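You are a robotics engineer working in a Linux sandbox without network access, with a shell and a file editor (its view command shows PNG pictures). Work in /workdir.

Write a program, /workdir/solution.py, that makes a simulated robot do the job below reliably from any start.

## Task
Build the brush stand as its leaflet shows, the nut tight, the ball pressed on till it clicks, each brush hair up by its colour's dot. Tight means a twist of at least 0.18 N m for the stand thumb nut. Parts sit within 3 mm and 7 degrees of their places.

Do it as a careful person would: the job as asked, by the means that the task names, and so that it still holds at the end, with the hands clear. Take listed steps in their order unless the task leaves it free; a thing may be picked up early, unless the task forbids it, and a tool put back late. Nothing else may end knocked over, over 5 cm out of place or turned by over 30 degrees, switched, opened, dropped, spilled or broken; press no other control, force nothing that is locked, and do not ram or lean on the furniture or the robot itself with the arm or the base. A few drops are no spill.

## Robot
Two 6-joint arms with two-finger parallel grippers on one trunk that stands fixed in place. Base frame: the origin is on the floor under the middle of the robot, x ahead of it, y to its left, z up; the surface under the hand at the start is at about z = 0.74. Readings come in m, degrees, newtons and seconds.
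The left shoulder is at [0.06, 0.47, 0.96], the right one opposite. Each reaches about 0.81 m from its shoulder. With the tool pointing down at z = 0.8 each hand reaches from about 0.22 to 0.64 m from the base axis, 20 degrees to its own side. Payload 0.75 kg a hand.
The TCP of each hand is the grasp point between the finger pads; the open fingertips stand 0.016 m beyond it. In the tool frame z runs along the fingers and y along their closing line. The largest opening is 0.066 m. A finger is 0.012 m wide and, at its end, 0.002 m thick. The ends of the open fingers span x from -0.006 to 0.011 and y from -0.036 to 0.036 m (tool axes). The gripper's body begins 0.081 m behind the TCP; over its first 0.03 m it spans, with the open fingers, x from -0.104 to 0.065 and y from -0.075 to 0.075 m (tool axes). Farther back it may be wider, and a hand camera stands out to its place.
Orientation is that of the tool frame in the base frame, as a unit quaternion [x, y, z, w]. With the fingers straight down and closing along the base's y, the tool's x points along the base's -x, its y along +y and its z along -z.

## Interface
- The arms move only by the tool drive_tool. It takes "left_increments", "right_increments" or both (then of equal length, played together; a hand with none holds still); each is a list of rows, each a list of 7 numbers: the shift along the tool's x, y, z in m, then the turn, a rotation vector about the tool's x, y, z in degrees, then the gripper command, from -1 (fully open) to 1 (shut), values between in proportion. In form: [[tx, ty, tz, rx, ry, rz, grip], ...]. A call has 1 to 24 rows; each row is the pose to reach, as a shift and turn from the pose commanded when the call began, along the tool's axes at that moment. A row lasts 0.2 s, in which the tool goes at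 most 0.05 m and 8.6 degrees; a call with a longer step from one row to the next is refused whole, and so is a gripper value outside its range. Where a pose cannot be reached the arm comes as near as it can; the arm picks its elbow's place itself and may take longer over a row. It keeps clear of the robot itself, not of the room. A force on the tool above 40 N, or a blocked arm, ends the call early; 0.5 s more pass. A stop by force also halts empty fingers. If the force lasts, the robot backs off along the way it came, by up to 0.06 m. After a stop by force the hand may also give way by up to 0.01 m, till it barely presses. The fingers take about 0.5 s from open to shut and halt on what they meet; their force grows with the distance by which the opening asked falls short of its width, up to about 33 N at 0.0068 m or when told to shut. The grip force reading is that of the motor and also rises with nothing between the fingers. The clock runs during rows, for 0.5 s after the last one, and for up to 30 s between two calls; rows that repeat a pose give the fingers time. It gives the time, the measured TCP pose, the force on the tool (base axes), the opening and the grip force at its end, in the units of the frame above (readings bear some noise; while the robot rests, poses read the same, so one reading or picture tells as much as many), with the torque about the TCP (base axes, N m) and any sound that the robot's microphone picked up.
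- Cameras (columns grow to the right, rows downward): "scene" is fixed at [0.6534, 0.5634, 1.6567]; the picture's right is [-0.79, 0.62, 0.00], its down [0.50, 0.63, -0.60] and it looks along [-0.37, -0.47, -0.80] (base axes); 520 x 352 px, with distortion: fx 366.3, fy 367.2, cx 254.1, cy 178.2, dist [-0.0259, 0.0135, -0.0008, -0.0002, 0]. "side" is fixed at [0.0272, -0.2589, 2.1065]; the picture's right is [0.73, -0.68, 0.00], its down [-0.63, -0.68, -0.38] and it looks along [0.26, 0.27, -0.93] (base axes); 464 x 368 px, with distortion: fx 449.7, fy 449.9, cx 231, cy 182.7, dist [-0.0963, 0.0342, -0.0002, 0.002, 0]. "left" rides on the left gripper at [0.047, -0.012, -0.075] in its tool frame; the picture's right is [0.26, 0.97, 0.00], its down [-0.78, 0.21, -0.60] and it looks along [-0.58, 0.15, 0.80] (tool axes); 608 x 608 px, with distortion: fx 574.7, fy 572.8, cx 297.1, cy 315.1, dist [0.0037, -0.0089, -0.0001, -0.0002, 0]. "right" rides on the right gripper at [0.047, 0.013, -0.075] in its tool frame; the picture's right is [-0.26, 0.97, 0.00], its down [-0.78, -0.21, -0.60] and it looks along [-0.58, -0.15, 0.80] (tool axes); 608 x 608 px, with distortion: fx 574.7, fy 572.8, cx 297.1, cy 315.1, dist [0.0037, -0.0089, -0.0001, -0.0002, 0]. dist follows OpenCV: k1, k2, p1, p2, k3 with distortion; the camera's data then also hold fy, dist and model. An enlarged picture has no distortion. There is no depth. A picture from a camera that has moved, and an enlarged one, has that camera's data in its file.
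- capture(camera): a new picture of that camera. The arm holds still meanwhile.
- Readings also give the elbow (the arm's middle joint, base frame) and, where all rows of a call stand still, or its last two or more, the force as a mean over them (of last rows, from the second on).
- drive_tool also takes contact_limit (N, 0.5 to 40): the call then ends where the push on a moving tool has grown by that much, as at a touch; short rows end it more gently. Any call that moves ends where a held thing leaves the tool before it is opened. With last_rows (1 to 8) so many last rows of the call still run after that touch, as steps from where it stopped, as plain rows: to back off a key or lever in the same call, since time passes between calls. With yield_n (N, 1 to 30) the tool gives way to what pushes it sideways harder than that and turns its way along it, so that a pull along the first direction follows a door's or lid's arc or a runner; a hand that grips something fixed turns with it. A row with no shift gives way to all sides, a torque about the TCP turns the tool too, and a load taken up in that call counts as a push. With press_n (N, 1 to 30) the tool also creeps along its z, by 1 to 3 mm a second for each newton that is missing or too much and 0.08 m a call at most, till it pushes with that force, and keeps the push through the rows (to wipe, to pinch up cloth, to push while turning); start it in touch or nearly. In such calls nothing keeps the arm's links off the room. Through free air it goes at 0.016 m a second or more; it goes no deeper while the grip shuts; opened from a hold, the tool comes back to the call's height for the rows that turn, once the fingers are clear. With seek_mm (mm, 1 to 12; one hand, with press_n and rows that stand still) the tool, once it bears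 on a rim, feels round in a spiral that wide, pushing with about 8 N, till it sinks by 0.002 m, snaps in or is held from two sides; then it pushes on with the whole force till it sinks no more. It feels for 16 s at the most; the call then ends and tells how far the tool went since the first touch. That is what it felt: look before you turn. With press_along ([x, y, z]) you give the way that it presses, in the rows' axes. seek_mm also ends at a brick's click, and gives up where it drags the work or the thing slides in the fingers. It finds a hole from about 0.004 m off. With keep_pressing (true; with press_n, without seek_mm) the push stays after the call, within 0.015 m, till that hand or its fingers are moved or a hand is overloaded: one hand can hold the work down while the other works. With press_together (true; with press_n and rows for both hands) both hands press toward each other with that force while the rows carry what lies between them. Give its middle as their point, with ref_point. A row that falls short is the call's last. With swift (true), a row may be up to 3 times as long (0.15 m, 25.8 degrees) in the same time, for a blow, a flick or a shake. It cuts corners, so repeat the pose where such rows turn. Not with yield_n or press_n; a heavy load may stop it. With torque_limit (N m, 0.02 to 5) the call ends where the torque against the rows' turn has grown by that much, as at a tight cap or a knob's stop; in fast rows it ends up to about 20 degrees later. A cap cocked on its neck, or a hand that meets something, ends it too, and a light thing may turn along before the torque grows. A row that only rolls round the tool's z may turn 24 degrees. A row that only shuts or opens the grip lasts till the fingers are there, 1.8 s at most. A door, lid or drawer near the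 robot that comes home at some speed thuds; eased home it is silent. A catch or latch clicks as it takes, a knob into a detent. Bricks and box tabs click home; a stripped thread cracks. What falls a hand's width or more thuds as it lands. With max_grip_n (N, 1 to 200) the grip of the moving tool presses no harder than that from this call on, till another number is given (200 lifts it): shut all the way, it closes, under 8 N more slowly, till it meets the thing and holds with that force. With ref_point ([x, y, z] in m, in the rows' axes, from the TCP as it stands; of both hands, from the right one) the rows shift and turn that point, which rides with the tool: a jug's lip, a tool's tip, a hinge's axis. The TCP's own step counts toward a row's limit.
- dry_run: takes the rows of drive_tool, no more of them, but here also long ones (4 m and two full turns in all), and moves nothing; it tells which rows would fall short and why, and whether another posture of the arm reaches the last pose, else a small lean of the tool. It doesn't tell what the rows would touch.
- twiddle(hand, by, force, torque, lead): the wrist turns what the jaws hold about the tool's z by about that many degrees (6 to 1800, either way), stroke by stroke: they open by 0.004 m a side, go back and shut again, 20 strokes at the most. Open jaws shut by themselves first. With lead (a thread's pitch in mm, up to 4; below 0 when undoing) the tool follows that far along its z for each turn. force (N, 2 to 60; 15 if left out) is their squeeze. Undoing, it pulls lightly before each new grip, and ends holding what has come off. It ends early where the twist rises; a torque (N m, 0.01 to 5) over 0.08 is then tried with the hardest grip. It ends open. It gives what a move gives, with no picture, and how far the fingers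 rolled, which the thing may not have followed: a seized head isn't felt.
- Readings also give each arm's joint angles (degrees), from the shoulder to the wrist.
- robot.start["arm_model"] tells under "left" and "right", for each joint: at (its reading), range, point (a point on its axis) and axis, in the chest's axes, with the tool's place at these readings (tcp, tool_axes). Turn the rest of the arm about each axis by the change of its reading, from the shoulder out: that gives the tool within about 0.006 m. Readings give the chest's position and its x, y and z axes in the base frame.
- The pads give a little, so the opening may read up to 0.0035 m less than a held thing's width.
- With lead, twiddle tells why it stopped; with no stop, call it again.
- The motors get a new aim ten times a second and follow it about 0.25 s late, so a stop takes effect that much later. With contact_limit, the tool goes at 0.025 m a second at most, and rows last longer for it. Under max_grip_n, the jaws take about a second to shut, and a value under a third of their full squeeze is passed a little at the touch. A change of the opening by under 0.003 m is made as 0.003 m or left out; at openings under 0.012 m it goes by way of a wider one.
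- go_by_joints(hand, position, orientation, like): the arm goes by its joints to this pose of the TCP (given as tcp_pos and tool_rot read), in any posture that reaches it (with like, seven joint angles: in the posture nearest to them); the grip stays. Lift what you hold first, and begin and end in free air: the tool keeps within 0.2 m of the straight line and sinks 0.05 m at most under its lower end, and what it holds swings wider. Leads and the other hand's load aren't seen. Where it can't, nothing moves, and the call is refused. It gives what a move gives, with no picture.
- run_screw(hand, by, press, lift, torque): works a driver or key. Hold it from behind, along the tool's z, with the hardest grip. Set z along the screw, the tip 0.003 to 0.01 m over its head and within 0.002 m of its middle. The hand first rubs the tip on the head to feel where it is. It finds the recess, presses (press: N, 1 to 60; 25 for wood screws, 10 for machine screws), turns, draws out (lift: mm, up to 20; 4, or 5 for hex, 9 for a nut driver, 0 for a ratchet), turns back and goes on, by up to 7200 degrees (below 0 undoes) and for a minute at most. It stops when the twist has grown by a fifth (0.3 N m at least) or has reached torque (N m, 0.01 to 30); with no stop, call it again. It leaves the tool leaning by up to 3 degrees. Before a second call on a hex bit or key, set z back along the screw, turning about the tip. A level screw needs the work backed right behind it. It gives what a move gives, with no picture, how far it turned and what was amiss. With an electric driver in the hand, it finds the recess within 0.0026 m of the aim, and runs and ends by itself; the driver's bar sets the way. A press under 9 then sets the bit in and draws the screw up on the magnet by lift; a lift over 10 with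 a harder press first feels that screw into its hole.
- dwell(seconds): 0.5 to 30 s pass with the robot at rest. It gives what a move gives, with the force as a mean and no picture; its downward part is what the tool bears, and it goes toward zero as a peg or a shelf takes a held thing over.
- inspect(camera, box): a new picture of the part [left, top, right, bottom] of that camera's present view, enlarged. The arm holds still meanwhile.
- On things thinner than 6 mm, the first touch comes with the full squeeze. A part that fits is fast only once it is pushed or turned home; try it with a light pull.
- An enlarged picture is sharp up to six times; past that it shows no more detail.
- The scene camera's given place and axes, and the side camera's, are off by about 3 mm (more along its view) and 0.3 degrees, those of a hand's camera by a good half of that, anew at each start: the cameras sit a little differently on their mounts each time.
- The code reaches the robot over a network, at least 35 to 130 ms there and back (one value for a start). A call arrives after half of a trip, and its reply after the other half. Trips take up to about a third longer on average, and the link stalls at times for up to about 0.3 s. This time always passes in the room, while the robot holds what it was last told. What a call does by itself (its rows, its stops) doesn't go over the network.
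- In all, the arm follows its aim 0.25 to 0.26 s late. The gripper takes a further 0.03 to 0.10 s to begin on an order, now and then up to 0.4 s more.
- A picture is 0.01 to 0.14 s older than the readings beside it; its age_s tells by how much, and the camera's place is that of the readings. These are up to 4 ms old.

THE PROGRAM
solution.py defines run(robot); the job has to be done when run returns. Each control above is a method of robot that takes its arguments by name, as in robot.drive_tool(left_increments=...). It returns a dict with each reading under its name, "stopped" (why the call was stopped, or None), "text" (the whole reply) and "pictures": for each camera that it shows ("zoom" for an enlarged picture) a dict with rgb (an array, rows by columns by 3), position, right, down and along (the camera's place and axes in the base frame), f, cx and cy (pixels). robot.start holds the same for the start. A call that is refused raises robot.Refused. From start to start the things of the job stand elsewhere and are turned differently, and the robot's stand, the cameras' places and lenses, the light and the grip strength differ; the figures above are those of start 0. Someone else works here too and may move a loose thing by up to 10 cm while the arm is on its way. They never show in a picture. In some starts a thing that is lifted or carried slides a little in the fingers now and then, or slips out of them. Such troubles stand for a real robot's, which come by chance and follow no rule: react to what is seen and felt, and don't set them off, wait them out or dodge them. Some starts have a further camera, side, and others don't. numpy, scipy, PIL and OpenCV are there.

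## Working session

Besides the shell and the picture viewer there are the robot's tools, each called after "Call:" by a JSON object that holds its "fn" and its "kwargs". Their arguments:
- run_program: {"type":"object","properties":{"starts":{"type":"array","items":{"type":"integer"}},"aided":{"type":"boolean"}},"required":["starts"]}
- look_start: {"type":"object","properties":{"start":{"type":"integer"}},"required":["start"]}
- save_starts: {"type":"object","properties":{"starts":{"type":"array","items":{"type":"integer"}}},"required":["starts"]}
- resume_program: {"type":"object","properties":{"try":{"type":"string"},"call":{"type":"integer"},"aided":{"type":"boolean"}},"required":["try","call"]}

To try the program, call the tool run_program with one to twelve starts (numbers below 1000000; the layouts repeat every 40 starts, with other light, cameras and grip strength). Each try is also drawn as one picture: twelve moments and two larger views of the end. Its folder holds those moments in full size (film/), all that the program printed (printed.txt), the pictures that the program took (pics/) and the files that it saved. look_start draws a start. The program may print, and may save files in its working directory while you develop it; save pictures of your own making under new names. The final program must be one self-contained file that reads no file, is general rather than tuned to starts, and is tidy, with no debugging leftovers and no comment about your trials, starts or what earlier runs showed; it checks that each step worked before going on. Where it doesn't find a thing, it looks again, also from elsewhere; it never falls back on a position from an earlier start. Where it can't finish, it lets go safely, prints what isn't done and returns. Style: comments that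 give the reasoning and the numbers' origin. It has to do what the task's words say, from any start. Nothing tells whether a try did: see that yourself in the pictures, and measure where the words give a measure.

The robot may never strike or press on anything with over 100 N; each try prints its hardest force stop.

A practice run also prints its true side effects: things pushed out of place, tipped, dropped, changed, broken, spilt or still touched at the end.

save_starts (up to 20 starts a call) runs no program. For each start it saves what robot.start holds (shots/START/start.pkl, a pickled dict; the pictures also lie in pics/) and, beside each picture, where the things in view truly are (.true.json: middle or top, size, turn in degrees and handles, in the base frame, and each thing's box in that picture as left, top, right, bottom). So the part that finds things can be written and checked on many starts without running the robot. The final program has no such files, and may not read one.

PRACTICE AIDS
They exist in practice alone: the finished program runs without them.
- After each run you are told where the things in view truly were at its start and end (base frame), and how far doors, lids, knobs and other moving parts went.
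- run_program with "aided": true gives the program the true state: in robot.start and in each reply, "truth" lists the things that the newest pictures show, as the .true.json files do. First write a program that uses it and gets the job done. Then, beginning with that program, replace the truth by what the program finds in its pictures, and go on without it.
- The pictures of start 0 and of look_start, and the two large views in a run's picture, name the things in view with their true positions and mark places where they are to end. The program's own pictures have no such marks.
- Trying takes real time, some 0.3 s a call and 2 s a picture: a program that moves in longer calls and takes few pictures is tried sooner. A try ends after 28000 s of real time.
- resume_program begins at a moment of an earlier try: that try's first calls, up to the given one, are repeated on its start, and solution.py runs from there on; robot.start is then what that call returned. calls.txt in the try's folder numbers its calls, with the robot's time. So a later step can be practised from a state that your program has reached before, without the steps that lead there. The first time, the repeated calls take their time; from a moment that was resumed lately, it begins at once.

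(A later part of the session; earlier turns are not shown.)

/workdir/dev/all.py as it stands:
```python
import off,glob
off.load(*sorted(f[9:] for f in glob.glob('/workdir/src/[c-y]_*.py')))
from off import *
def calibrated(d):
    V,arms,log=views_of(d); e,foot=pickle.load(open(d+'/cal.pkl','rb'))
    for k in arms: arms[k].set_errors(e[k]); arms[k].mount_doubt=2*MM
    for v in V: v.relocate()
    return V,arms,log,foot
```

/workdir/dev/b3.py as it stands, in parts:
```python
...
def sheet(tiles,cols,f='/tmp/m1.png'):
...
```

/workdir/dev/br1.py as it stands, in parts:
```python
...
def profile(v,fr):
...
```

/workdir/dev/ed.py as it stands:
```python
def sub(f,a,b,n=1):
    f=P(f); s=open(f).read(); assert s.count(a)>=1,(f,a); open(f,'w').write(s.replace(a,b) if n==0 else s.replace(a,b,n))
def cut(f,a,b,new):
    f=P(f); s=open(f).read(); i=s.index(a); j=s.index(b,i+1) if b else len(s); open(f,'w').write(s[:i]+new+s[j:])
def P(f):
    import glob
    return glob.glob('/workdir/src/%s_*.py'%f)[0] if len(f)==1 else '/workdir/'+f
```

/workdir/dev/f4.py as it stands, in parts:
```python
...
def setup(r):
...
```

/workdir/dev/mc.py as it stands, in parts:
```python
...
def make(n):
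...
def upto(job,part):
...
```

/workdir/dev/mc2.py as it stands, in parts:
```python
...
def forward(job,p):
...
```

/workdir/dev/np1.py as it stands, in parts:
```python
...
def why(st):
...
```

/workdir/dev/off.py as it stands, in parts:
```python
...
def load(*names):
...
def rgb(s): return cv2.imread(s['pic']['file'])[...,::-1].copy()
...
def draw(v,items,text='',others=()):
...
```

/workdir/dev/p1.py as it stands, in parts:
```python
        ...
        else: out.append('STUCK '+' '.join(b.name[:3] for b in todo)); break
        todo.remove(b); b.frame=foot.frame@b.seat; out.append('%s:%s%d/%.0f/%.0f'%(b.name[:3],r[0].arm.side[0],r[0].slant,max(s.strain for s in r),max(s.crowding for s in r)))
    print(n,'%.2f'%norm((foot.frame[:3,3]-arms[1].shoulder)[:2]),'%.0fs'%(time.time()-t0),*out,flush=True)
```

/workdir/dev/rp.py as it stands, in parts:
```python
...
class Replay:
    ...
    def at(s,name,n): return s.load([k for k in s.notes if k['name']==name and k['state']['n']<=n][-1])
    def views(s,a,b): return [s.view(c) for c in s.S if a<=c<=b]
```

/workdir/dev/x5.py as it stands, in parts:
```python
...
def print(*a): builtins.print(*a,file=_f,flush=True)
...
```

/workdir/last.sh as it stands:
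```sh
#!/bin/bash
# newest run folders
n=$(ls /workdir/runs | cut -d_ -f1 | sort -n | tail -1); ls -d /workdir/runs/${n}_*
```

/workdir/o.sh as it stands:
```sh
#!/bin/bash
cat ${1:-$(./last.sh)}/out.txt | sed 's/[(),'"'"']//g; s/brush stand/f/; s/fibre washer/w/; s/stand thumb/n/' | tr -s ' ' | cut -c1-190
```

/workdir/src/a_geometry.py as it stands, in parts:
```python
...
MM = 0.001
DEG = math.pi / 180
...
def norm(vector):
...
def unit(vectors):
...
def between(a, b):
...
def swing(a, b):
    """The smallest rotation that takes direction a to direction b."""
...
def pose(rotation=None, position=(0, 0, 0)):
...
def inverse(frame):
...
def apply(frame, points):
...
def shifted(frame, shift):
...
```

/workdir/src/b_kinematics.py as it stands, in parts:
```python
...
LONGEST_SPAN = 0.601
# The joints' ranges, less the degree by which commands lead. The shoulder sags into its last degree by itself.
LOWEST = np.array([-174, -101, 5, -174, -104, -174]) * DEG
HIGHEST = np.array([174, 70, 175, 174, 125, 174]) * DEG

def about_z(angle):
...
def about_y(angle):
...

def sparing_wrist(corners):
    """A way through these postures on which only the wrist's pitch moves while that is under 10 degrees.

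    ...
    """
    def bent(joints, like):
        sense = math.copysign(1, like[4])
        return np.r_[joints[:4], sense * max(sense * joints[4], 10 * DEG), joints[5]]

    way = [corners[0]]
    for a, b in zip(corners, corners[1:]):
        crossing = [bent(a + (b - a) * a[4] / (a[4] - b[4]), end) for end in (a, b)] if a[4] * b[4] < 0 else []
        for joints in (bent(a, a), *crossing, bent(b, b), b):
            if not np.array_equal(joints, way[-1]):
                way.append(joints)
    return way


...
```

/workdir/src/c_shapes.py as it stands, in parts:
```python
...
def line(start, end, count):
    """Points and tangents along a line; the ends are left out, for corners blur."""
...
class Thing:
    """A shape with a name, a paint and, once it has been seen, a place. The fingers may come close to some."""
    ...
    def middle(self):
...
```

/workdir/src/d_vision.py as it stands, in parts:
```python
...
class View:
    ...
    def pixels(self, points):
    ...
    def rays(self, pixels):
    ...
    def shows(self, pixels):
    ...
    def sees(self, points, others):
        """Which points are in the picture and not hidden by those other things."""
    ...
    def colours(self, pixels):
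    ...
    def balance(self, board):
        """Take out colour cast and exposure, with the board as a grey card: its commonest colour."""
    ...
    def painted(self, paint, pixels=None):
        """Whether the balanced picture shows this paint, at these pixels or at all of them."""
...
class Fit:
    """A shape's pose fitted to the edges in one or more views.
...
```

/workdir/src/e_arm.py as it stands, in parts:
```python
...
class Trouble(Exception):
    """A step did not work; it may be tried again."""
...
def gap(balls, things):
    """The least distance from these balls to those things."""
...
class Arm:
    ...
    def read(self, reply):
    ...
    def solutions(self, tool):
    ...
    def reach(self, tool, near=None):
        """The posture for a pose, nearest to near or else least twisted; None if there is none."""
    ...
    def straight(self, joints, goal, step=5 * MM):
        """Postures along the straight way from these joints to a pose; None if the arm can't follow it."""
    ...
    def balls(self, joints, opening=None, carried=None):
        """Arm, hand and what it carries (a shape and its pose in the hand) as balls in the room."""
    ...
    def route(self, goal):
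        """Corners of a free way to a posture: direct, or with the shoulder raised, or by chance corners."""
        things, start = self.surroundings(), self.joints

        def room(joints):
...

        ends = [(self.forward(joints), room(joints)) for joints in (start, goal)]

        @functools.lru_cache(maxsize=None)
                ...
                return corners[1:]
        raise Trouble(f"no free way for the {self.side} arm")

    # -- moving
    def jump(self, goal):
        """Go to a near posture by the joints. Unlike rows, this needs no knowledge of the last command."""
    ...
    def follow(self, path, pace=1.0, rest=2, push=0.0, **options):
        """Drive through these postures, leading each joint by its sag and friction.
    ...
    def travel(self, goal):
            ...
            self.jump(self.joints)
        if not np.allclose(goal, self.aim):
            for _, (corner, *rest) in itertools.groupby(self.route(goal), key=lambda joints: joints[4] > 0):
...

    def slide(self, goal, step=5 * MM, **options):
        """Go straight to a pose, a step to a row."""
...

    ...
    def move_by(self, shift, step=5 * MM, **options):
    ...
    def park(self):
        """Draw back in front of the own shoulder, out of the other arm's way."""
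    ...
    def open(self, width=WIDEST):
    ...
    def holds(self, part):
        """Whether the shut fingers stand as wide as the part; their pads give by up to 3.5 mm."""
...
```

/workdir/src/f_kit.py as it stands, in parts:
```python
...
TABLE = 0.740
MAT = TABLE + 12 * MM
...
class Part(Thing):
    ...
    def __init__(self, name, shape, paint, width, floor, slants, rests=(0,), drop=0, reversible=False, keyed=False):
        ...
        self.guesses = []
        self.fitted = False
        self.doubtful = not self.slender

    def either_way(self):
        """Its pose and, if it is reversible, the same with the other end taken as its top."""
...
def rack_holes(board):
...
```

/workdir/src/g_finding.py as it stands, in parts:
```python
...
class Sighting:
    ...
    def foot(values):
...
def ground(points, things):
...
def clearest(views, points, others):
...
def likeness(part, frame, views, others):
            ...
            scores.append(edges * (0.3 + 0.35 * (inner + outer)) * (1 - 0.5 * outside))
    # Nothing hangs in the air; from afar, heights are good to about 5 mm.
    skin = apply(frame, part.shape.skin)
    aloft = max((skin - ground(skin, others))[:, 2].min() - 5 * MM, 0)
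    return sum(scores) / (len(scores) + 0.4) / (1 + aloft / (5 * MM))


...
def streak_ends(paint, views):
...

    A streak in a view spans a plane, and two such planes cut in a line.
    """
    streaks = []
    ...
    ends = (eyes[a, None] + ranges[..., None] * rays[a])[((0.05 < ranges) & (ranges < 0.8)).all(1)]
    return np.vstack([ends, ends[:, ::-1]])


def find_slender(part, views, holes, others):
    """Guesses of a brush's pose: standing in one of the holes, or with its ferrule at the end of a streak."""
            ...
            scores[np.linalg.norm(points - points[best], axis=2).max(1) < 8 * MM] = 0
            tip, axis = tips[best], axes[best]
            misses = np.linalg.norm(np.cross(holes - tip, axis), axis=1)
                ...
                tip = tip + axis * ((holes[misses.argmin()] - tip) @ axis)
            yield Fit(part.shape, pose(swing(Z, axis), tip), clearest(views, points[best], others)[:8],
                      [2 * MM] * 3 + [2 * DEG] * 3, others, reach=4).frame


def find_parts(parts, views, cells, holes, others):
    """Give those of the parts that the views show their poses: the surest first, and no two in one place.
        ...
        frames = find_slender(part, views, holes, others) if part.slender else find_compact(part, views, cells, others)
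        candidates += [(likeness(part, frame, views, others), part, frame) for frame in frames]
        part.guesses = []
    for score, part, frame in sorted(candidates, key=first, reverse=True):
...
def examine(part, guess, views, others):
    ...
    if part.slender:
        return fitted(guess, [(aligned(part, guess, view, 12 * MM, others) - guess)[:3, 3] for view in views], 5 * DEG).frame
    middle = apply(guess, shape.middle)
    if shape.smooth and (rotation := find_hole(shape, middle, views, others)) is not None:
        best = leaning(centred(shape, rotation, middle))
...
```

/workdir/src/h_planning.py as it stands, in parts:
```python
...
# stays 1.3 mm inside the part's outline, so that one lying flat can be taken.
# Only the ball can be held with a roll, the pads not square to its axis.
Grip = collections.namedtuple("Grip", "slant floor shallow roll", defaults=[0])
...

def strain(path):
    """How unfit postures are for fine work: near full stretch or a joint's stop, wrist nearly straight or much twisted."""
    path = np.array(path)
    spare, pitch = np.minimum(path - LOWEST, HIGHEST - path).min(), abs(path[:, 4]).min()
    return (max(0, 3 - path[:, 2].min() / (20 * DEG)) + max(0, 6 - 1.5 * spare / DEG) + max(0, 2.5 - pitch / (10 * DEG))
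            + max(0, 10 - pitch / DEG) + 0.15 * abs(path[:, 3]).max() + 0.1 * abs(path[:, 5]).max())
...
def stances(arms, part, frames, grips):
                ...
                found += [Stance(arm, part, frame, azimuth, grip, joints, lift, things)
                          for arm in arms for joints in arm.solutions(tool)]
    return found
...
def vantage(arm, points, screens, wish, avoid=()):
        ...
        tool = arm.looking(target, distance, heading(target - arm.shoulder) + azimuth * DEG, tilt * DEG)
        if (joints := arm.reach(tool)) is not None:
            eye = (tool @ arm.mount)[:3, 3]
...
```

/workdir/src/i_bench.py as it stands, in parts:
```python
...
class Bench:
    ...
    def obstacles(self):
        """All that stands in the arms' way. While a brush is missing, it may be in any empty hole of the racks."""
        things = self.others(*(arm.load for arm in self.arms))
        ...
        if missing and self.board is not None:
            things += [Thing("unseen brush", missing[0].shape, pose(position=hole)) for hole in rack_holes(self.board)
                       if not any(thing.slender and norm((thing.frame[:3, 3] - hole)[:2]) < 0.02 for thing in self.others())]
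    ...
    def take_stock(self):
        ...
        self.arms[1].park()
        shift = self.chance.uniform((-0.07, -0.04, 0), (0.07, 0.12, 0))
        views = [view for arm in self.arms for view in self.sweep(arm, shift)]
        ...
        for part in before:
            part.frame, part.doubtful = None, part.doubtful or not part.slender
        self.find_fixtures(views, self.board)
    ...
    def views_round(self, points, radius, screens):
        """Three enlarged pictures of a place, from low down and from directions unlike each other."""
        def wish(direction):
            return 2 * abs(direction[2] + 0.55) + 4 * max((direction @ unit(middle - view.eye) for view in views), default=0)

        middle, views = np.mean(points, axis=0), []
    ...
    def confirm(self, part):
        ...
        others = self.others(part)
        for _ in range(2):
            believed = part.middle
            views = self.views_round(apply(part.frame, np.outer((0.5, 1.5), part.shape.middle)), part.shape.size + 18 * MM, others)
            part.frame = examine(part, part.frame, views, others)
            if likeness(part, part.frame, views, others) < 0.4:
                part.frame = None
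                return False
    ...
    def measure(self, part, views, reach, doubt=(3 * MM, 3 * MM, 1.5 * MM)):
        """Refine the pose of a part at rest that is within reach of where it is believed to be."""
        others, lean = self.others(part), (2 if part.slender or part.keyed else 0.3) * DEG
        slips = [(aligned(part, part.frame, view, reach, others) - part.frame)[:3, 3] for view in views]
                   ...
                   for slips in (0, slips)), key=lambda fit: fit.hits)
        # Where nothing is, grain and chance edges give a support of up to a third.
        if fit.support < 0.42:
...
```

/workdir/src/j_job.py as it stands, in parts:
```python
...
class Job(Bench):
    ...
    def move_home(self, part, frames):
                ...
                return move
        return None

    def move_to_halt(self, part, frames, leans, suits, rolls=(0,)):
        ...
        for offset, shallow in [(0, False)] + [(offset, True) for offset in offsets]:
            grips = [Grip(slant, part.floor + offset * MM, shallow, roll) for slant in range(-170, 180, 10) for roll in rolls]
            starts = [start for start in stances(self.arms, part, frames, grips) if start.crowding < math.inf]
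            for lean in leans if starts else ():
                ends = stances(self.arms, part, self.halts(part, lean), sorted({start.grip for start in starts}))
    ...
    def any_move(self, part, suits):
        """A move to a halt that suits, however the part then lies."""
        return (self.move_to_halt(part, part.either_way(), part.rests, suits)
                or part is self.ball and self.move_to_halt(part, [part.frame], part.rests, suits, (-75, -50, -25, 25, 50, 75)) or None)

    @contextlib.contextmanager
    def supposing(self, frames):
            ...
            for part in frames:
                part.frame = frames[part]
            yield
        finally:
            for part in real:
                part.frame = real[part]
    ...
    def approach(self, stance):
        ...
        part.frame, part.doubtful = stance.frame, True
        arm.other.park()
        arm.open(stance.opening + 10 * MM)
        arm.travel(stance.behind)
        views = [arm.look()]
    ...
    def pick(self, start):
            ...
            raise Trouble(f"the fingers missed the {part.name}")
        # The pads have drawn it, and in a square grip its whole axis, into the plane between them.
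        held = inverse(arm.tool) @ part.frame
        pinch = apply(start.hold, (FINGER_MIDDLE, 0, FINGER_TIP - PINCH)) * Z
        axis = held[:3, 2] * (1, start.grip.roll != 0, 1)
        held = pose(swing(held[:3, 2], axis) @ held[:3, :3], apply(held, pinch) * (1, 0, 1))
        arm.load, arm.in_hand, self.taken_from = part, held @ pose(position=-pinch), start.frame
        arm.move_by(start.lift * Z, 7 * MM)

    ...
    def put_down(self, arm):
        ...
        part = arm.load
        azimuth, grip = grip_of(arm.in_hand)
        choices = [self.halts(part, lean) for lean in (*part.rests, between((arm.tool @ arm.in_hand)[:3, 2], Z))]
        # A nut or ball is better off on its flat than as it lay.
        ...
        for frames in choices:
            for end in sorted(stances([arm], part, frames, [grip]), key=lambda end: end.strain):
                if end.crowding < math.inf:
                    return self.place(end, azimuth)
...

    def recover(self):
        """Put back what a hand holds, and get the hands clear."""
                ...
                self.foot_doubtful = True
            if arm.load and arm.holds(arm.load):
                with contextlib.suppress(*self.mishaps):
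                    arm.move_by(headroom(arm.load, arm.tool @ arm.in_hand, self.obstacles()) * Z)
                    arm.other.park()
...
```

```bash
cd /workdir && cat > /tmp/e2.py <<'E'
from ed import *
cut('b','def sparing_wrist','    way = [corners[0]]','''def bent(joints, like):
    """The same posture with the wrist bent by at least 10 degrees, to the side that it has in like."""
    sense = math.copysign(1, like[4])
    return np.r_[joints[:4], sense * max(sense * joints[4], 10 * DEG), joints[5]]


def sparing_wrist(corners):
    """A way through these postures on which only the wrist's pitch moves while the wrist is nearly straight.

    The robot is given poses, and there these don't tell how the forearm is to roll.
    """
''')
sub('e','''"""Corners of a free way to a posture: direct, or with the shoulder raised, or by chance corners."""''','''"""Corners of a free way to a posture: direct, with the shoulder raised, or by chance corners; else None."""''')
sub('e','''        ends = [(self.forward(joints), room(joints)) for joints in (start, goal)]
''','''        ends = [(self.forward(end), min(room(end), max(room(bent(end, end)), 5 * MM))) for end in (start, goal)]
''')
sub('e','''        raise Trouble(f"no free way for the {self.side} arm")
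''','''        return None
''')
cut('e','''        if not np.allclose(goal, self.aim):''','''    def slide''','''        corners = [] if np.allclose(goal, self.aim) else self.route(goal)
        if corners is None:
            raise Trouble(f"no free way for the {self.side} arm")
        for _, (corner, *rest) in itertools.groupby(corners, key=lambda joints: joints[4] > 0):
            if corner[4] * self.aim[4] < 0:
                self.jump(corner)
            self.follow([corner, *rest], pace=0.8)

''')
cut('h','''        if (joints := arm.reach(tool)) is not None:''',None,'''        if (joints := arm.reach(tool)) is not None and strain([joints]) < 4:
            eye = (tool @ arm.mount)[:3, 3]
            hidden = np.mean([gap(np.pad(np.linspace(point, eye, 60)[4:], ((0, 0), (0, 1))), screens) < 2 * MM for point in points])
            options.append((wish(unit(target - eye)) + 3 * (distance + hidden) + 0.05 * abs(joints - arm.joints).sum(), joints))
    roomy = (joints for _, joints in sorted(options, key=first) if gap(arm.balls(joints), things) > 20 * MM)
    for joints in itertools.islice(roomy, 4):
        if arm.route(joints) is not None:
            return joints
    raise Trouble(f"the {arm.side} arm has nowhere to look from")
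''')
cut('j','''            if arm.load and arm.holds(arm.load):
                with contextlib.suppress(*self.mishaps):
                    arm.move_by(headroom''','''            with contextlib.suppress(*self.mishaps):
                if arm.load or gap''','''            for way_out in (self.lift_clear, self.put_down) * 3 + (self.set_down_below,):
                if arm.load and arm.holds(arm.load):
                    with contextlib.suppress(*self.mishaps):
                        way_out(arm)
''')
sub('j','''    def recover(self):''','''    def lift_clear(self, arm):
        arm.move_by(headroom(arm.load, arm.tool @ arm.in_hand, self.obstacles()) * Z)

    def set_down_below(self, arm):
        lowest = apply(arm.tool @ arm.in_hand, arm.load.shape.skin)[:, 2].min()
        arm.move_by((TABLE - lowest) * Z, contact_limit=6)

    def recover(self):''')
sub('j','''        azimuth, grip = grip_of(arm.in_hand)
        choices''','''        arm.other.park()
        azimuth, grip = grip_of(arm.in_hand)
        choices''')
sub('j','''key=lambda end: end.strain):
                if end.crowding''','''key=lambda end: end.strain + self.chance.uniform(0, 0.5)):
                if end.crowding''')
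E
./py /tmp/e2.py; ./py /tmp/r83.py | tail -8;  ./o.sh runs/041_start94 | grep -n -A400 'DONE press_ball' | cut -d- -f2- | head -120 | cut -c1-130
```

```text
[-38.  36.  90. -36.  60. 113.] [0.3603 0.103  0.8204] [(0.035, 'guide disc'), (0.05, 'board')]
[(0.044, 'guide disc'), (0.057, 'deck'), (0.057, 'deck')]
[(0.057, 'deck'), (0.057, 'deck'), (0.057, 'deck')]
[(0.057, 'deck'), (0.057, 'deck'), (0.057, 'deck')]
[(0.057, 'deck'), (0.057, 'deck'), (0.057, 'deck')]
[[-38.  22.  98. -36.  60. 113.]
 [-38.  36.  90. -36.  60. 113.]]
0.11244559288024902
258:[1092] DONE press_ball
[1102] locate_stand 0.67 [569. 54.4]
[1102] holes [err [0.0 0.0 0.5] lean 0 yaw -0.4/T00 err [0.0 0.0 1.0] lean 0 yaw 0.8/T01] 0.4
[1102] PLAN black brush right slant 65 strain 0.4 1.3 crowd 0.0 0.8 cpu 1
[1108] measure 0.96/70 err [1.3 0.2 3.7] lean 4/T179 h -43.0
[1111] measure 0.95/142 err [0.9 0.6 3.7] lean 7/T179 h -42.5
[1114] picked 7.9 [33.3]
[1118] watch 0.95/133 SLID [-1.8 0.1 8.9] [ 0. -5.6 -0.1] err [-0.6 0.1 4.5] lean 6/T174
[1118] stand 0.58/627 [-0.4 0. -0.5]
[1118] TROUBLE in home_in : the right arm cant go straight there []
[1121] STOPPED drive_tool stopped in row 1 right hand: the force on the tool changed by as much as was asked; the commanded pose n
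[1123] DONE recover
[1132] confirm black brush False 0.29 err [134.4 32.4 217.7] lean 5/T90 cpu 1
[1142] FIND cpu 1 missing [black brush] [black brush None]
[1169] FIND cpu 5 missing [] []
[1169] DONE take_stock
[1176] confirm black brush False 0.31 err [-40.6 -5.3 75.8] lean 53/T90 cpu 1
[1176] TROUBLE in locate : the black brush is not to be seen [0.31]
[1178] DONE recover
[1204] FIND cpu 4 missing [] []
[1204] DONE take_stock
[1211] confirm black brush True 0.50 err [-31.7 -45.2 -7.2] lean 94/T90 cpu 1
[1211] NO PLAN black brush cpu 6
```

```bash
cd /workdir && cat /tmp/mc2.txt; grep -c 'left the tool' runs/04[01]*/out.txt | tr '\n' ' '; echo; grep -c 'picked' runs/04[01]*/out.txt | cut -d: -f2| tr '\n' ' '; cat > /tmp/k94.py <<'E'
from rp import *
R=Replay('041_start94'); job,_=R.at('find',1142); p=job.brushes[1]
V=R.views(1133,1169)
T=[t for v in V for t in v.truth or () if 'black-h' in t['name']][-1]; print(T)
c=np.array(T['centre']); ims=[]
for v in V:
    v.balance(job.board)
    if v.shows(v.pixels(c)):
        im=v.rgb.copy(); 
        for o in cv2.findContours(np.uint8(v.painted('black')),1,1)[0]: cv2.polylines(im,[o],True,(255,0,255),1)
        ims.append(im)
print(len(ims)); sheet(ims[:6],3,size=420)
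E
./py /tmp/k94.py
```

```text
0 ball [0.62  0.163 0.751] lean 104 l80>49 l20>0 l18>0 14s
runs/040_start13/out.txt:0 runs/040_start18/out.txt:0 runs/040_start24/out.txt:0 runs/040_start42/out.txt:0 runs/040_start47/out.txt:0 runs/040_start50/out.txt:0 runs/041_start81/out.txt:0 runs/041_start82/out.txt:0 runs/041_start83/out.txt:0 runs/041_start84/out.txt:0 runs/041_start85/out.txt:0 runs/041_start86/out.txt:0 runs/041_start87/out.txt:0 runs/041_start88/out.txt:0 runs/041_start89/out.txt:0 runs/041_start93/out.txt:2 runs/041_start94/out.txt:0 
0 0 0 3 0 0 9 15 5 19 8 8 4 3 1 9 11 {'name': 'black-handled brush', 'centre': [0.447, 0.055, 0.757], 'size': [0.011, 0.011, 0.19], 'yaw': 141.0, 'tilt': 90, 'foot_top_z': [0.749, 0.765]}
6
```

View /tmp/m1.png

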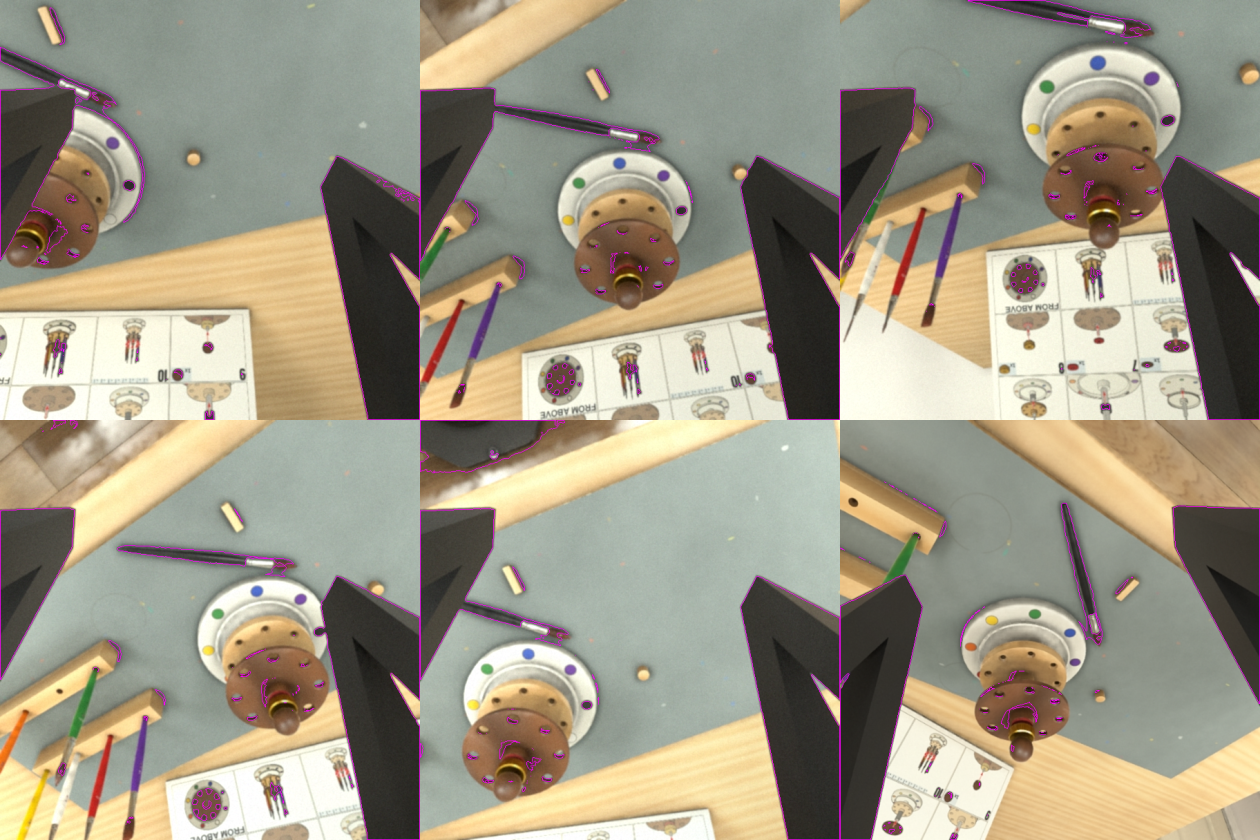

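```bash
cd /workdir && cat > /tmp/e3.py <<'E'
from ed import *
sub('g','''    A streak in a view spans a plane, and two such planes cut in a line.
''','''    A streak in a view spans a plane, which cuts the ground or another such plane in a line.
''')
sub('g','''    return np.vstack([ends, ends[:, ::-1]])
''','''    ends = np.vstack([ends, *(eyes[:, None] + rays * (floor + 5 * MM - eyes[:, None, 2:]) / np.minimum(rays[..., 2:], -1e-3)
                              for floor in (TABLE, MAT))])
    return np.vstack([ends, ends[:, ::-1]])


def both_ways(part, frame):
    """A brush's pose, and the one with its handle in the same place but end for end."""
    return frame, frame @ pose(about_y(math.pi), part.coat[:, 2].max() * Z)
''')
cut('g','''            yield Fit(part.shape, pose(swing(Z, axis), tip)''','''def find_parts''','''            fits = [Fit(part.shape, frame, clearest(views, points[best], others)[:8], [2 * MM] * 3 + [2 * DEG] * 3, others, reach=4)
                    for frame in both_ways(part, pose(swing(Z, axis), tip)) if frame[2, 2] > -0.99]
            yield from (fit.frame for fit in sorted(fits, key=lambda fit: fit.hits)[-1:])


''')
sub('g','''        return fitted(guess, [(aligned(part, guess, view, 12 * MM, others) - guess)[:3, 3] for view in views], 5 * DEG).frame
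''','''        frames = [frame @ pose(position=shift * MM * Z) for frame in both_ways(part, guess) for shift in (-8, -4, 0, 4, 8)]
        return max((fitted(frame, [(aligned(part, frame, view, 12 * MM, others) - frame)[:3, 3] for view in views], 5 * DEG)
                    for frame in frames), key=merit).frame
''')
E
./py /tmp/e3.py; cat > /tmp/k94.py <<'E'
from rp import *
R=Replay('041_start94'); job,_=R.at('find',1142); p=job.brushes[1]; p.frame=None; O=job.others(p)
T={t['name']:np.array(t['centre']) for v in R.views(1133,1142) for t in v.truth}; c=T['black-handled brush']+(job.foot.frame[:3,3]-T['brush stand foot'])*(1,1,0)
holes=np.array([*rack_holes(job.board)]); print(p.coat[:,2].max())
for a,b in((1133,1142),(1143,1169),(1178,1204)):
    V=R.views(a,b); [v.balance(job.board) for v in V]
    for f in find_slender(p,V,holes,O): print(b,'%.2f'%likeness(p,f,V,O),((apply(f,p.shape.middle)-c)*1e3).round(),f[:3,2].round(2))
job,_=R.at('confirm',1205); V=R.views(1205,1211); [v.balance(job.board) for v in V]; f=examine(p,p.frame,V,O); print('%.2f'%likeness(p,f,V,O),((apply(f,p.shape.middle)-c)*1e3).round(),f[:3,2].round(2))
sheet([draw(v,[(p.shape,f)],'',O) for v in V],3,size=420)
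E
./py /tmp/k94.py
```

```text
0.13458333333333333
1142 0.28 [ 115. -144.    9.] [ 0.53 -0.5  -0.68]
1142 0.26 [ 110. -137.   16.] [ 0.55 -0.49 -0.68]
1142 0.76 [25. 34.  2.] [ 0.63  0.77 -0.05]
1169 0.91 [-35. -40.   1.] [-0.65 -0.76 -0.03]
1169 0.60 [34. 38. -0.] [0.66 0.76 0.03]
1169 0.81 [-7. 14. 39.] [ 0.64  0.41 -0.65]
1204 0.93 [-1. -5. -2.] [0.64 0.77 0.07]
1204 0.58 [-4. -9.  3.] [-0.62 -0.78  0.02]
1204 0.11 [212.  52.   1.] [ 0.95 -0.3   0.02]
0.78 [-29. -36.  -2.] [-0.64 -0.76 -0.05]
```

View /tmp/m1.png

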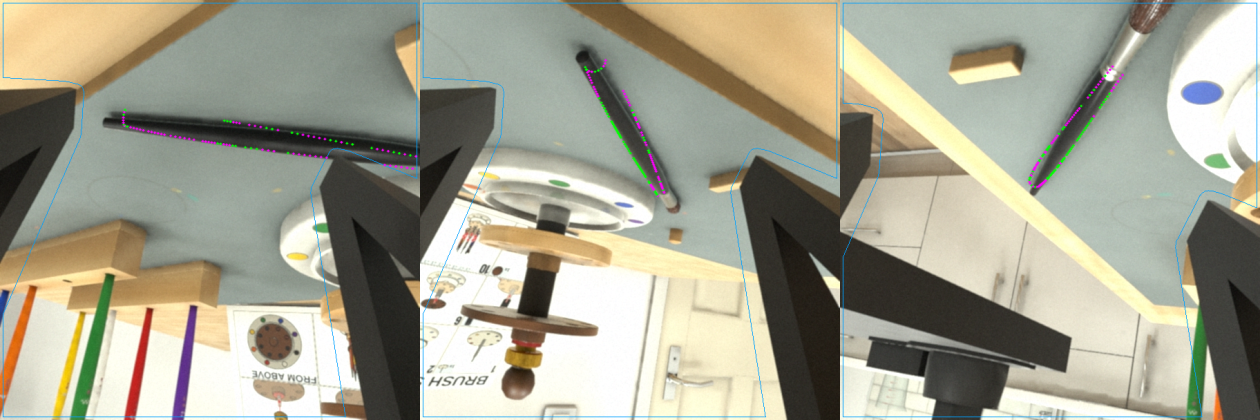

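```bash
cd /workdir && cat > /tmp/e4.py <<'E'
from ed import *
cut('g','def both_ways','def find_slender','''def slid_along(part, frame, views, others):
    """A brush's pose on the same line, slid and perhaps turned end for end till it is as wide as its paint all along."""
    along = np.arange(-80, 220) * MM
    points, widths, weights = apply(frame, np.outer(along, Z)), [], []
    for view in views:
        aside = np.cross(frame[:3, 2], unit(points - view.eye))
        strip = view.painted(part.paint, view.pixels(points + np.multiply.outer(np.linspace(-9, 9, 37) * MM, unit(aside))))
        widths.append(18.5 * MM * strip.mean(0))
        # Where the paint runs out of the strip, it is that of something behind.
        weights.append(view.sees(points, others) * ~(strip[0] | strip[-1]) * (aside ** 2).sum(1))

    def misfit(way):
        tip, sense = way
        heights = sense * (along - tip)
        width = 2 * np.interp(heights, *part.shape.profile.T[::-1]) * (heights < part.coat[:, 2].max())
        return (np.minimum(abs(widths - width), 5 * MM) * weights).sum() + 1e-3 * abs(tip)

    tip, sense = min(itertools.product(along, (1, -1)), key=misfit)
    return frame @ pose(np.diag([sense, 1, sense]), tip * Z)


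''')
cut('g','''            tip, axis = tips[best], axes[best]''','''def find_parts''','''            clear = clearest(views, points[best], others)[:8]
            axis, tip = slid_along(part, pose(swing(Z, axes[best]), tips[best]), clear, others)[:3, 2:].T
            misses = np.linalg.norm(np.cross(holes - tip, axis), axis=1)
            if abs(axis[2]) > 0.99 and misses.min() < 10 * MM:
                axis = axis * np.sign(axis[2])
                tip = tip + axis * ((holes[misses.argmin()] - tip) @ axis)
            yield Fit(part.shape, pose(swing(Z, axis), tip), clear, [2 * MM] * 3 + [2 * DEG] * 3, others, reach=4).frame


''')
cut('g','''        frames = [frame @ pose(position=shift * MM * Z) for frame in both_ways''','''    middle = apply(guess, shape.middle)
    if shape.smooth''','''        for _ in range(2):
            # One that stands upright is at the bottom of its hole.
            guess = guess if guess[2, 2] > 0.99 else slid_along(part, guess, views, others)
            guess = fitted(guess, [(aligned(part, guess, view, 12 * MM, others) - guess)[:3, 3] for view in views], 5 * DEG).frame
        return guess
''')
cut('g','''    # Nothing hangs in the air''','''    return sum(scores) / (len''','''    # Nothing hangs in the air, nor does one half of a leaning brush. From afar, heights are good to about 5 mm.
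    skin, along = apply(frame, part.shape.skin), part.shape.skin[:, 2]
    heights = (skin - ground(skin, others))[:, 2]
    halves = (along < 0.11, along > 0.08) if part.slender and frame[2, 2] < 0.9 else [...]
    aloft = max(max(heights[half].min() for half in halves) - 5 * MM, 0)
''')
sub('i','''from low down and from directions unlike each other."""
        def wish(direction):
            return 2 * abs(direction[2] + 0.55) + 4 * max((direction @ unit(middle - view.eye) for view in views), default=0)
''','''from low down, across its length and from directions unlike each other."""
        def wish(direction):
            return (2 * abs(direction[2] + 0.55) + 40 * abs(direction @ (points[-1] - points[0]))
                    + 4 * max((direction @ unit(middle - view.eye) for view in views), default=0))
''')
E
./py /tmp/e4.py; ./py /tmp/k94.py; cat /tmp/mc2.txt
```

```text
0.13458333333333333
1142 0.00 [ 152. -187.  -49.] [ 0.51 -0.52 -0.68]
1142 0.63 [ 156. -182.  -48.] [ 0.55 -0.47 -0.69]
1142 1.25 [0. 1. 0.] [ 0.64  0.77 -0.  ]
1169 1.18 [-0.  0. -2.] [ 0.64  0.76 -0.05]
1169 1.10 [ 2.  2. -1.] [ 0.64  0.77 -0.03]
1169 0.09 [-16.   8.  49.] [ 0.64  0.4  -0.66]
1204 0.80 [-26. -34.   0.] [-0.62 -0.78 -0.1 ]
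1204 0.81 [-26. -34.   0.] [-0.62 -0.78 -0.1 ]
1204 -0.04 [414. -16.   1.] [ 0.95 -0.31  0.02]
0.84 [-18. -16.   4.] [-0.65 -0.76 -0.01]
0 ball [0.62  0.163 0.751] lean 104 l80>49 l20>0 l18>0 14s
2 long s [0.246 0.091 0.751] lean 90 l-50>0 l25>0 17s
```

```bash
cd /workdir && cat >> /tmp/k94.py <<'E'
true=centred(p.shape,swing(Z,np.array([.64,.77,0])),c); ims=[]
W=R.views(1178,1204); [v.balance(job.board) for v in W]
for v in clearest(W,apply(true,np.outer(np.linspace(.03,.13,10),Z)),O)[:8]+V:
    along=np.arange(-30,220,.4)*MM; pts=apply(true,np.outer(along,Z)); aside=np.cross(true[:3,2],unit(pts-v.eye))
    px=v.pixels(pts+np.multiply.outer(np.arange(-12,12,.4)*MM,unit(aside)))
    a=v.colours(px).astype(np.uint8); b=a.copy(); b[v.painted('black',px)]=(255,0,255); b[:4,~v.sees(pts,O)]=(255,255,0); ims+=[a,b]
sheet(ims,2)
E
./py /tmp/k94.py >/dev/null
```

```text
(no output)
```

View /tmp/m1.png

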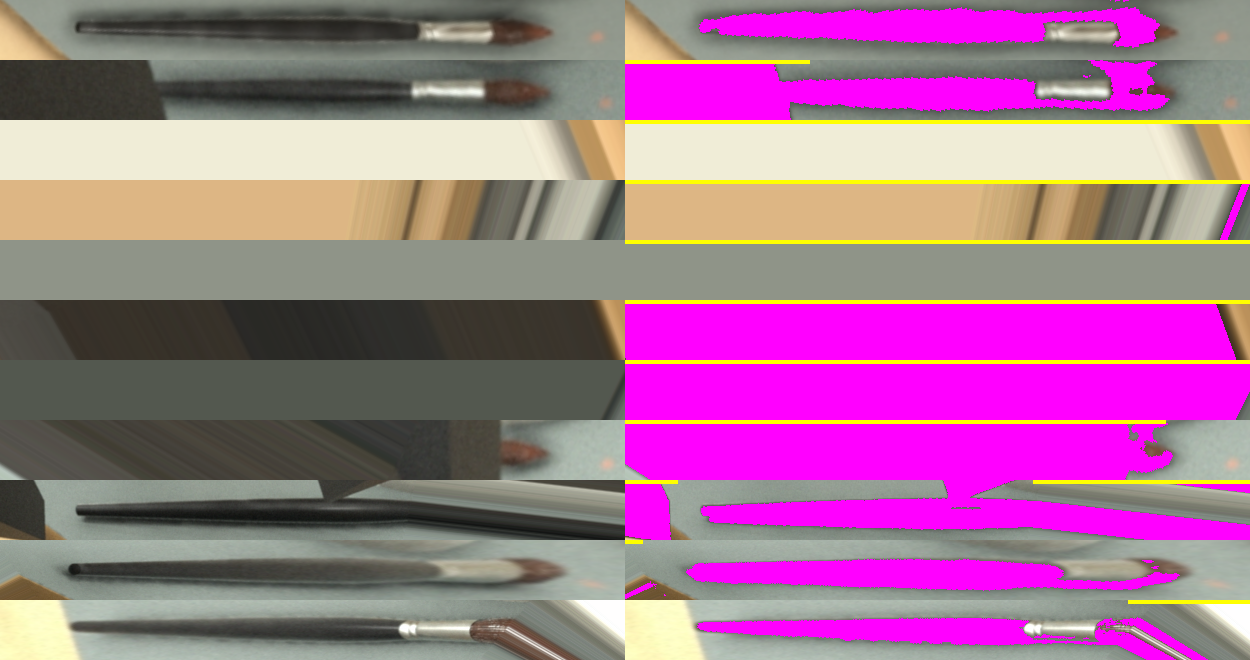

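```bash
cd /workdir && cat > /tmp/e5.py <<'E'
from ed import *
cut('g','def slid_along','def find_slender','''def slid_along(part, frame, views, others):
    """A brush's pose on the same line, slid and perhaps turned end for end.

    The handle has to cover the paint, and the ferrule what goes on from there unlike the plain ground.
    """
    along, handle = np.arange(-100, 240) * MM, part.coat[:, 2].max()
    painted, striped = np.zeros((2, len(along)))
    for view in views:
        points = apply(aligned(part, frame, view, 4 * MM, others), np.outer(along, Z))
        aside = np.cross(frame[:3, 2], unit(points - view.eye))
        strip = view.pixels(points + np.multiply.outer(np.arange(-7, 8) * MM, unit(aside)))
        weights = view.sees(points, others) * (aside ** 2).sum(1)
        painted += weights * (view.painted(part.paint, strip[6:9]).mean(0) - 0.4)
        striped += weights * (np.minimum(view.colours(strip).std(0).mean(1) / 25, 1) - 0.5)

    def score(way):
        heights = way[1] * (along - way[0])
        return painted @ ((0 <= heights) & (heights < handle)) + 0.5 * striped @ ((handle <= heights) & (heights < 0.18)) - abs(way[0])

    tip, sense = max(itertools.product(along, (1, -1)), key=score)
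    return frame @ pose(np.diag([sense, 1, sense]), tip * Z)


''')
sub('i','shift = self.chance.uniform((-0.07, -0.04, 0), (0.07, 0.12, 0))','shift = self.chance.uniform((-0.07, -0.06, 0), (0.07, 0.08, 0))')
E
./py /tmp/e5.py; ./py /tmp/k94.py; cat > /tmp/fb.py <<'E'
from f4 import *
for r in sys.argv[1:]:
    R,job,V,P=setup(r); job.find([p for p in job.parts if p.keyed or p.slender],V)
    print(r,*['%s:%s'%(p.name[:3],'-' if p.frame is None else '%.0f/%.0f'%(norm(p.middle-P.get(p.name,p.middle))*1e3,between(p.axis,Z)/DEG)) for p in job.brushes],flush=True)
E
./py /tmp/fb.py 041_start8{1,2,3,4,5,6,7,8,9} 041_start9{3,4}; cat /tmp/mc2.txt
```

```text
0.13458333333333333
1142 0.48 [ 139. -168.  -28.] [ 0.53 -0.49 -0.7 ]
1142 0.00 [ 137. -163.  -19.] [-0.54  0.49  0.68]
1142 1.27 [-1. -0.  0.] [ 0.64  0.77 -0.  ]
1169 1.07 [ 2.  3. -0.] [ 0.64  0.77 -0.03]
1169 0.71 [-4. -4.  2.] [-0.68 -0.73  0.03]
1169 0.11 [-5. 14. 38.] [ 0.64  0.41 -0.64]
1204 0.98 [-1. -4. -2.] [0.64 0.77 0.07]
1204 0.87 [ 1. -3.  2.] [ 0.63  0.77 -0.01]
1204 -0.01 [-67. 147.  -0.] [-0.95  0.32 -0.01]
0.83 [-26. -33.  -1.] [-0.6  -0.79 -0.09]
041_start81 whi:2/0 bla:2/1 pur:1/2 blu:3/2 gre:2/2 yel:3/0 ora:3/2 red:3/1
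041_start82 whi:471/90 bla:5/2 pur:3/2 blu:6/2 gre:4/2 yel:6/0 ora:5/2 red:4/1
041_start83 whi:1/0 bla:1/2 pur:1/2 blu:3/2 gre:2/2 yel:2/0 ora:1/2 red:2/2
041_start84 whi:1/0 bla:1/1 pur:1/2 blu:2/2 gre:1/2 yel:2/1 ora:1/2 red:1/1
041_start85 whi:1/0 bla:2/2 pur:2/2 blu:2/2 gre:2/2 yel:3/0 ora:2/2 red:2/2
041_start86 whi:1/0 bla:2/2 pur:0/2 blu:2/2 gre:1/2 yel:1/0 ora:2/2 red:1/1
041_start87 whi:2/0 bla:3/2 pur:1/2 blu:4/2 gre:2/2 yel:3/0 ora:1/2 red:2/2
041_start88 whi:1/0 bla:1/2 pur:2/2 blu:1/2 gre:2/2 yel:1/0 ora:1/2 red:0/2
041_start89 whi:3/0 bla:3/2 pur:3/2 blu:2/2 gre:2/2 yel:3/0 ora:3/2 red:2/1
041_start93 whi:2/0 bla:1/2 pur:1/2 blu:1/2 gre:1/2 yel:1/1 ora:2/2 red:1/1
041_start94 whi:1/0 bla:3/1 pur:2/2 blu:6/2 gre:1/2 yel:2/0 ora:4/2 red:3/1
0 ball [0.62  0.163 0.751] lean 104 l80>49 l20>0 l18>0 14s
2 long s [0.246 0.091 0.751] lean 90 l-50>0 l25>0 17s
3 ball [0.621 0.242 0.752] lean 132 l150>104 r60s>0 l26>0 46s
4 ball [ 0.576 -0.055  0.764] lean 167 r130s>76 l30>0 r18>0 13s
5 ball [ 0.683 -0.082  0.752] lean 132 FAIL 4s
6 ball [0.639 0.065 0.764] lean 49 fwd l50>0 l18>0 11s
7 short  [ 0.608 -0.179  0.759] lean 0 r10>0 l48>0 4s
7 long s [ 0.674 -0.115  0.752] lean 90 [pur] pur:r70s>89 r55s>0 36s
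7 ball [ 0.674 -0.115  0.752] lean 132 [pur] pur:r30>0 r160s>104 r140>104 l60>0 l35>0 47s
8 ball [0.573 0.042 0.763] lean 104 l130>76 l90>49 l20>0 l10>0 28s
9 short  [0.27  0.231 0.751] lean 90 l110>90 l48>0 27s
10 long s [0.663 0.083 0.751] lean 90 FAIL 13s
11 short  [0.607 0.167 0.751] lean 90 l50s@0>0 r48>0 8s
11 ball [0.607 0.167 0.752] lean 167 l150>104 r-50>0 r35>0 39s
```

```bash
cd /workdir && cat > /tmp/w1.py <<'E'
from mc2 import *
from np1 import why
def tell(job,p,rolls=(0,)):
    print(p.name,p.middle,p.axis.round(2),(apply(inverse(job.board),p.middle)*1e3).round(),job.foot.middle,[round(norm((p.middle-a.shoulder)[:2]),3) for a in job.arms])
    S=stances(job.arms,p,p.either_way(),[Grip(s,p.floor,True,r) for s in range(-170,180,10) for r in rolls])
    print(collections.Counter((s.arm.side[0],why(s)) for s in S))
if __name__=='__main__':
    job=make(10); tell(job,job.stack[3])
    job=make(7); tell(job,job.stack[3])
    job=make(31); tell(job,job.stack[3])
    job=make(5); p=job.ball; p.frame=resting(p.shape,about_z(1)@about_y(132*DEG),ground(np.array([.683,-.082,0]),job.others())); tell(job,p,(-75,-50,-25,0,25,50,75))
E
./py /tmp/w1.py; cat > /tmp/fb2.py <<'E'
from f4 import *
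R,job,V,P=setup('041_start82'); job.find([p for p in job.parts if p.keyed],V); p=job.brushes[0]; O=job.others()
for f in find_slender(p,V,rack_holes(job.board),O): print('%.2f'%likeness(p,f,V,O),f[:3,3],f[:3,2])
E
./py /tmp/fb2.py
```

```text
long sleeve [0.663 0.083 0.751] [1. 0. 0.] [178.  79.  -1.] [0.515 0.004 0.825] [0.717, 0.818]
Counter({('l', 'at:board'): 105, ('l', 'at:table'): 30, ('l', 'at:foot'): 16, ('l', 'at:guide disc'): 15})
long sleeve [ 0.674 -0.115  0.752] [1. 0. 0.] [ 186. -108.    0.] [ 0.518 -0.007  0.825] [0.848, 0.709]
Counter({('r', 'at:board'): 68, ('r', 'at:table'): 41, ('r', 'at:purple brush'): 38, ('r', 'at:red brush'): 30, ('r', 'at:green brush'): 25, ('r', 'at:white brush'): 9, ('r', 'at:far rack'): 6, ('r', 'at:black brush'): 4, ('r', 'at:short sleeve'): 2})
long sleeve [0.673 0.068 0.751] [1. 0. 0.] [193. -73.  -1.] [0.511 0.144 0.825] [0.733, 0.816]
Counter({('l', 'at:board'): 32, ('l', 'at:foot'): 24, ('l', 'at:table'): 6, ('l', 'at:leaflet'): 2})
ball [ 0.683  -0.082   0.7516] [ 0.4   0.63 -0.67] [ 194. -150.   -0.] [0.516 0.065 0.825] [0.832, 0.734]
Counter({('r', 'at:board'): 102, ('r', 'at:white brush'): 74, ('r', 'at:orange brush'): 50, ('r', 'at:red brush'): 49, ('r', 'at:blue brush'): 23, ('r', 'at:table'): 19, ('r', 'at:far rack'): 13})
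1.00 [ 0.4712 -0.1684  0.7514] [-0.0012 -0.0002  1.    ]
1.04 [0.6551 0.3429 0.7468] [ 0.0806 -0.9967 -0.0007]
0.57 [0.6501 0.3403 0.7518] [ 0.0661 -0.9977  0.017 ]
0.98 [0.6535 0.3724 0.7459] [ 0.081  -0.9967  0.0024]
```

```bash
cd /workdir && pkill -f mc2.py; tail -n +14 /tmp/mc2.txt; cat > /tmp/e6.py <<'E'
from ed import *
sub('b','HIGHEST = np.array([174, 70, 175,','HIGHEST = np.array([174, 71, 175,')
sub('b',"The shoulder sags into its last degree by itself.","The shoulder sags a degree beyond its command.")
sub('h','''    spare, pitch = np.minimum(path - LOWEST, HIGHEST - path).min(), abs(path[:, 4]).min()
    return (max(0, 3 - path[:, 2].min() / (20 * DEG)) + max(0, 6 - 1.5 * spare / DEG)''','''    pitch = abs(path[:, 4]).min()
    return (max(0, 3 - path[:, 2].min() / (20 * DEG)) + max(0, 7 - 1.5 * spare(path) / DEG)''')
sub('h','def strain','''def spare(path):
    """The least angle that is left to a joint's stop."""
    return np.minimum(path - LOWEST, HIGHEST - path).min()


def strain''')
sub('h','''for arm in arms for joints in arm.solutions(tool)]''','''for arm in arms for joints in arm.solutions(tool) if spare(joints) > 1 * DEG]''')
sub('h',"# Only the ball can be held with a roll, the pads not square to its axis.","# With a roll the pads come askew to the axis; as they shut, all but the ball turn square to them.")
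cut('j','''        return (self.move_to_halt(part, part.either_way(), part.rests, suits)
''','''    @contextlib''','''        askew = (15, 30, 45, 60, 75) if part is self.ball else () if part.slender or part.keyed else (10, 20)
        return (self.move_to_halt(part, part.either_way(), part.rests, suits)
                or self.move_to_halt(part, part.either_way(), part.rests, suits, [*askew, *(-roll for roll in askew)]))

''')
sub('j','''for slant in range(-170, 180, 10) for roll in rolls]
''','''for slant in range(-170, 180, 10) for roll in rolls
                     if part is self.ball or abs(roll * math.sin(slant * DEG)) < 13]
''')
sub('j',"axis = held[:3, 2] * (1, start.grip.roll != 0, 1)","axis = held[:3, 2] * (1, part is self.ball and start.grip.roll != 0, 1)")
sub('j',"# The pads have drawn it, and in a square grip its whole axis, into the plane between them.","# The pads have drawn its axis into the plane between them; of a ball held askew, only the middle.")
sub('g','''        candidates += [(likeness(part, frame, views, others), part, frame) for frame in frames]
''','''        # Level edges and seams can pass for a lying brush, but hardly anything for a standing one.
        candidates += [(likeness(part, frame, views, others) * (0.6 if part.slender and frame[2, 2] < 0.9 else 1), part, frame)
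                       for frame in frames]
''')
sub('g','''                part.frame = frame


def aligned''','''                part.frame, part.doubtful = frame, not (part.slender and frame[2, 2] > 0.99)


def aligned''')
sub('f',"self.doubtful = not self.slender","self.doubtful = True")
sub('i',"part.frame, part.doubtful = None, part.doubtful or not part.slender","part.frame = None")
cut('i','''        """All that stands in the arms' way.''','''            things += [Thing("unseen''','''        """All that stands in the arms' way. A brush that isn't surely elsewhere may be in any empty hole of the racks."""
        things = self.others(*(arm.load for arm in self.arms))
        missing = [brush for brush in self.brushes if not brush.taken and (brush.frame is None or brush.doubtful and brush.axis[2] < 0.9)]
        if missing and self.board is not None:
''')
sub('f',"self.fitted = False","self.taken = self.fitted = False")
sub('j',"""        arm.move_by(start.lift * Z, 7 * MM)""","""        part.taken = True
        arm.move_by(start.lift * Z, 7 * MM)""")
# brush measure: pivot at the grip, tight lean
cut('i','''        others, lean = self.others(part), (2 if''','''        # Where nothing is''','''        others, lean = self.others(part), (2 if part.keyed else 0.3) * DEG
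        slips = [(aligned(part, part.frame, view, reach, others) - part.frame)[:3, 3] for view in views]
        doubt, axes = [*doubt, lean, lean, 5 * DEG], None
        if part.slender:
            # One camera sees only a short piece of it, which tells little of its lean or its place along itself.
            lean *= 1 if views[0].arm is views[-1].arm else 6
            doubt, axes = [2 * MM, 2 * MM, 0.3 * MM, lean, lean, lean], part.frame[:3, :3]
        fit = max((Fit(part.shape, part.frame, views, doubt, others, axes, reach=10, slips=slips)
                   for slips in (0, slips)), key=lambda fit: fit.hits)
''')
E
./py /tmp/e6.py; ./py dev/mc2.py '[10,31,12,19]' '[3]' & cat > /tmp/w2.py <<'E'
exec(open('/tmp/w1.py').read().split('if __name')[0])
job=make(5); p=job.ball; p.frame=resting(p.shape,about_z(1)@about_y(132*DEG),ground(np.array([.683,-.082,0]),job.others())); upto(job,p)
for b in job.brushes: b.frame=shifted(b.frame,-Z)
tell(job,p,range(-75,76,15))
E
./py /tmp/w2.py; ./py dev/mc2.py '[5]' '[7]'; wait; ./py dev/ex2.py measure 041_start94:brush
```

```text
11 ball [0.607 0.167 0.752] lean 167 l150>104 r-50>0 r35>0 39s
12 short  [ 0.608 -0.01   0.747] lean 0 FAIL 11s
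12 ball [ 0.608 -0.01   0.751] lean 76 FAIL 11s
15 ball [0.656 0.182 0.752] lean 132 l-120s>76 l30>0 l26>0 9s
ball [ 0.683  -0.082   0.7516] [ 0.4   0.63 -0.67] [ 194. -150.   -0.] [0.516 0.065 0.825] [0.832, 0.734]
Counter({('r', 'at:board'): 406, ('r', 'at:far rack'): 47, ('r', 'at:table'): 43, ('r', 'at:leaflet'): 8, ('r', 'way:leaflet'): 1})
5 ball [ 0.683 -0.082  0.751] lean 104 FAIL 6s
10 long s [0.663 0.083 0.751] lean 90 l140s>90 l45>0 12s
31 long s [0.673 0.068 0.751] lean 90 FAIL 17s
19 long s [0.617 0.026 0.751] lean 90 FAIL 31s
1108 black brush  1 0.84/70 lean 1.4 (179, [2.9, -0.9, 2.9])
1111 black brush  2 0.94/142 lean 4.5 (179, [0.8, 0.7, 3.7])
```

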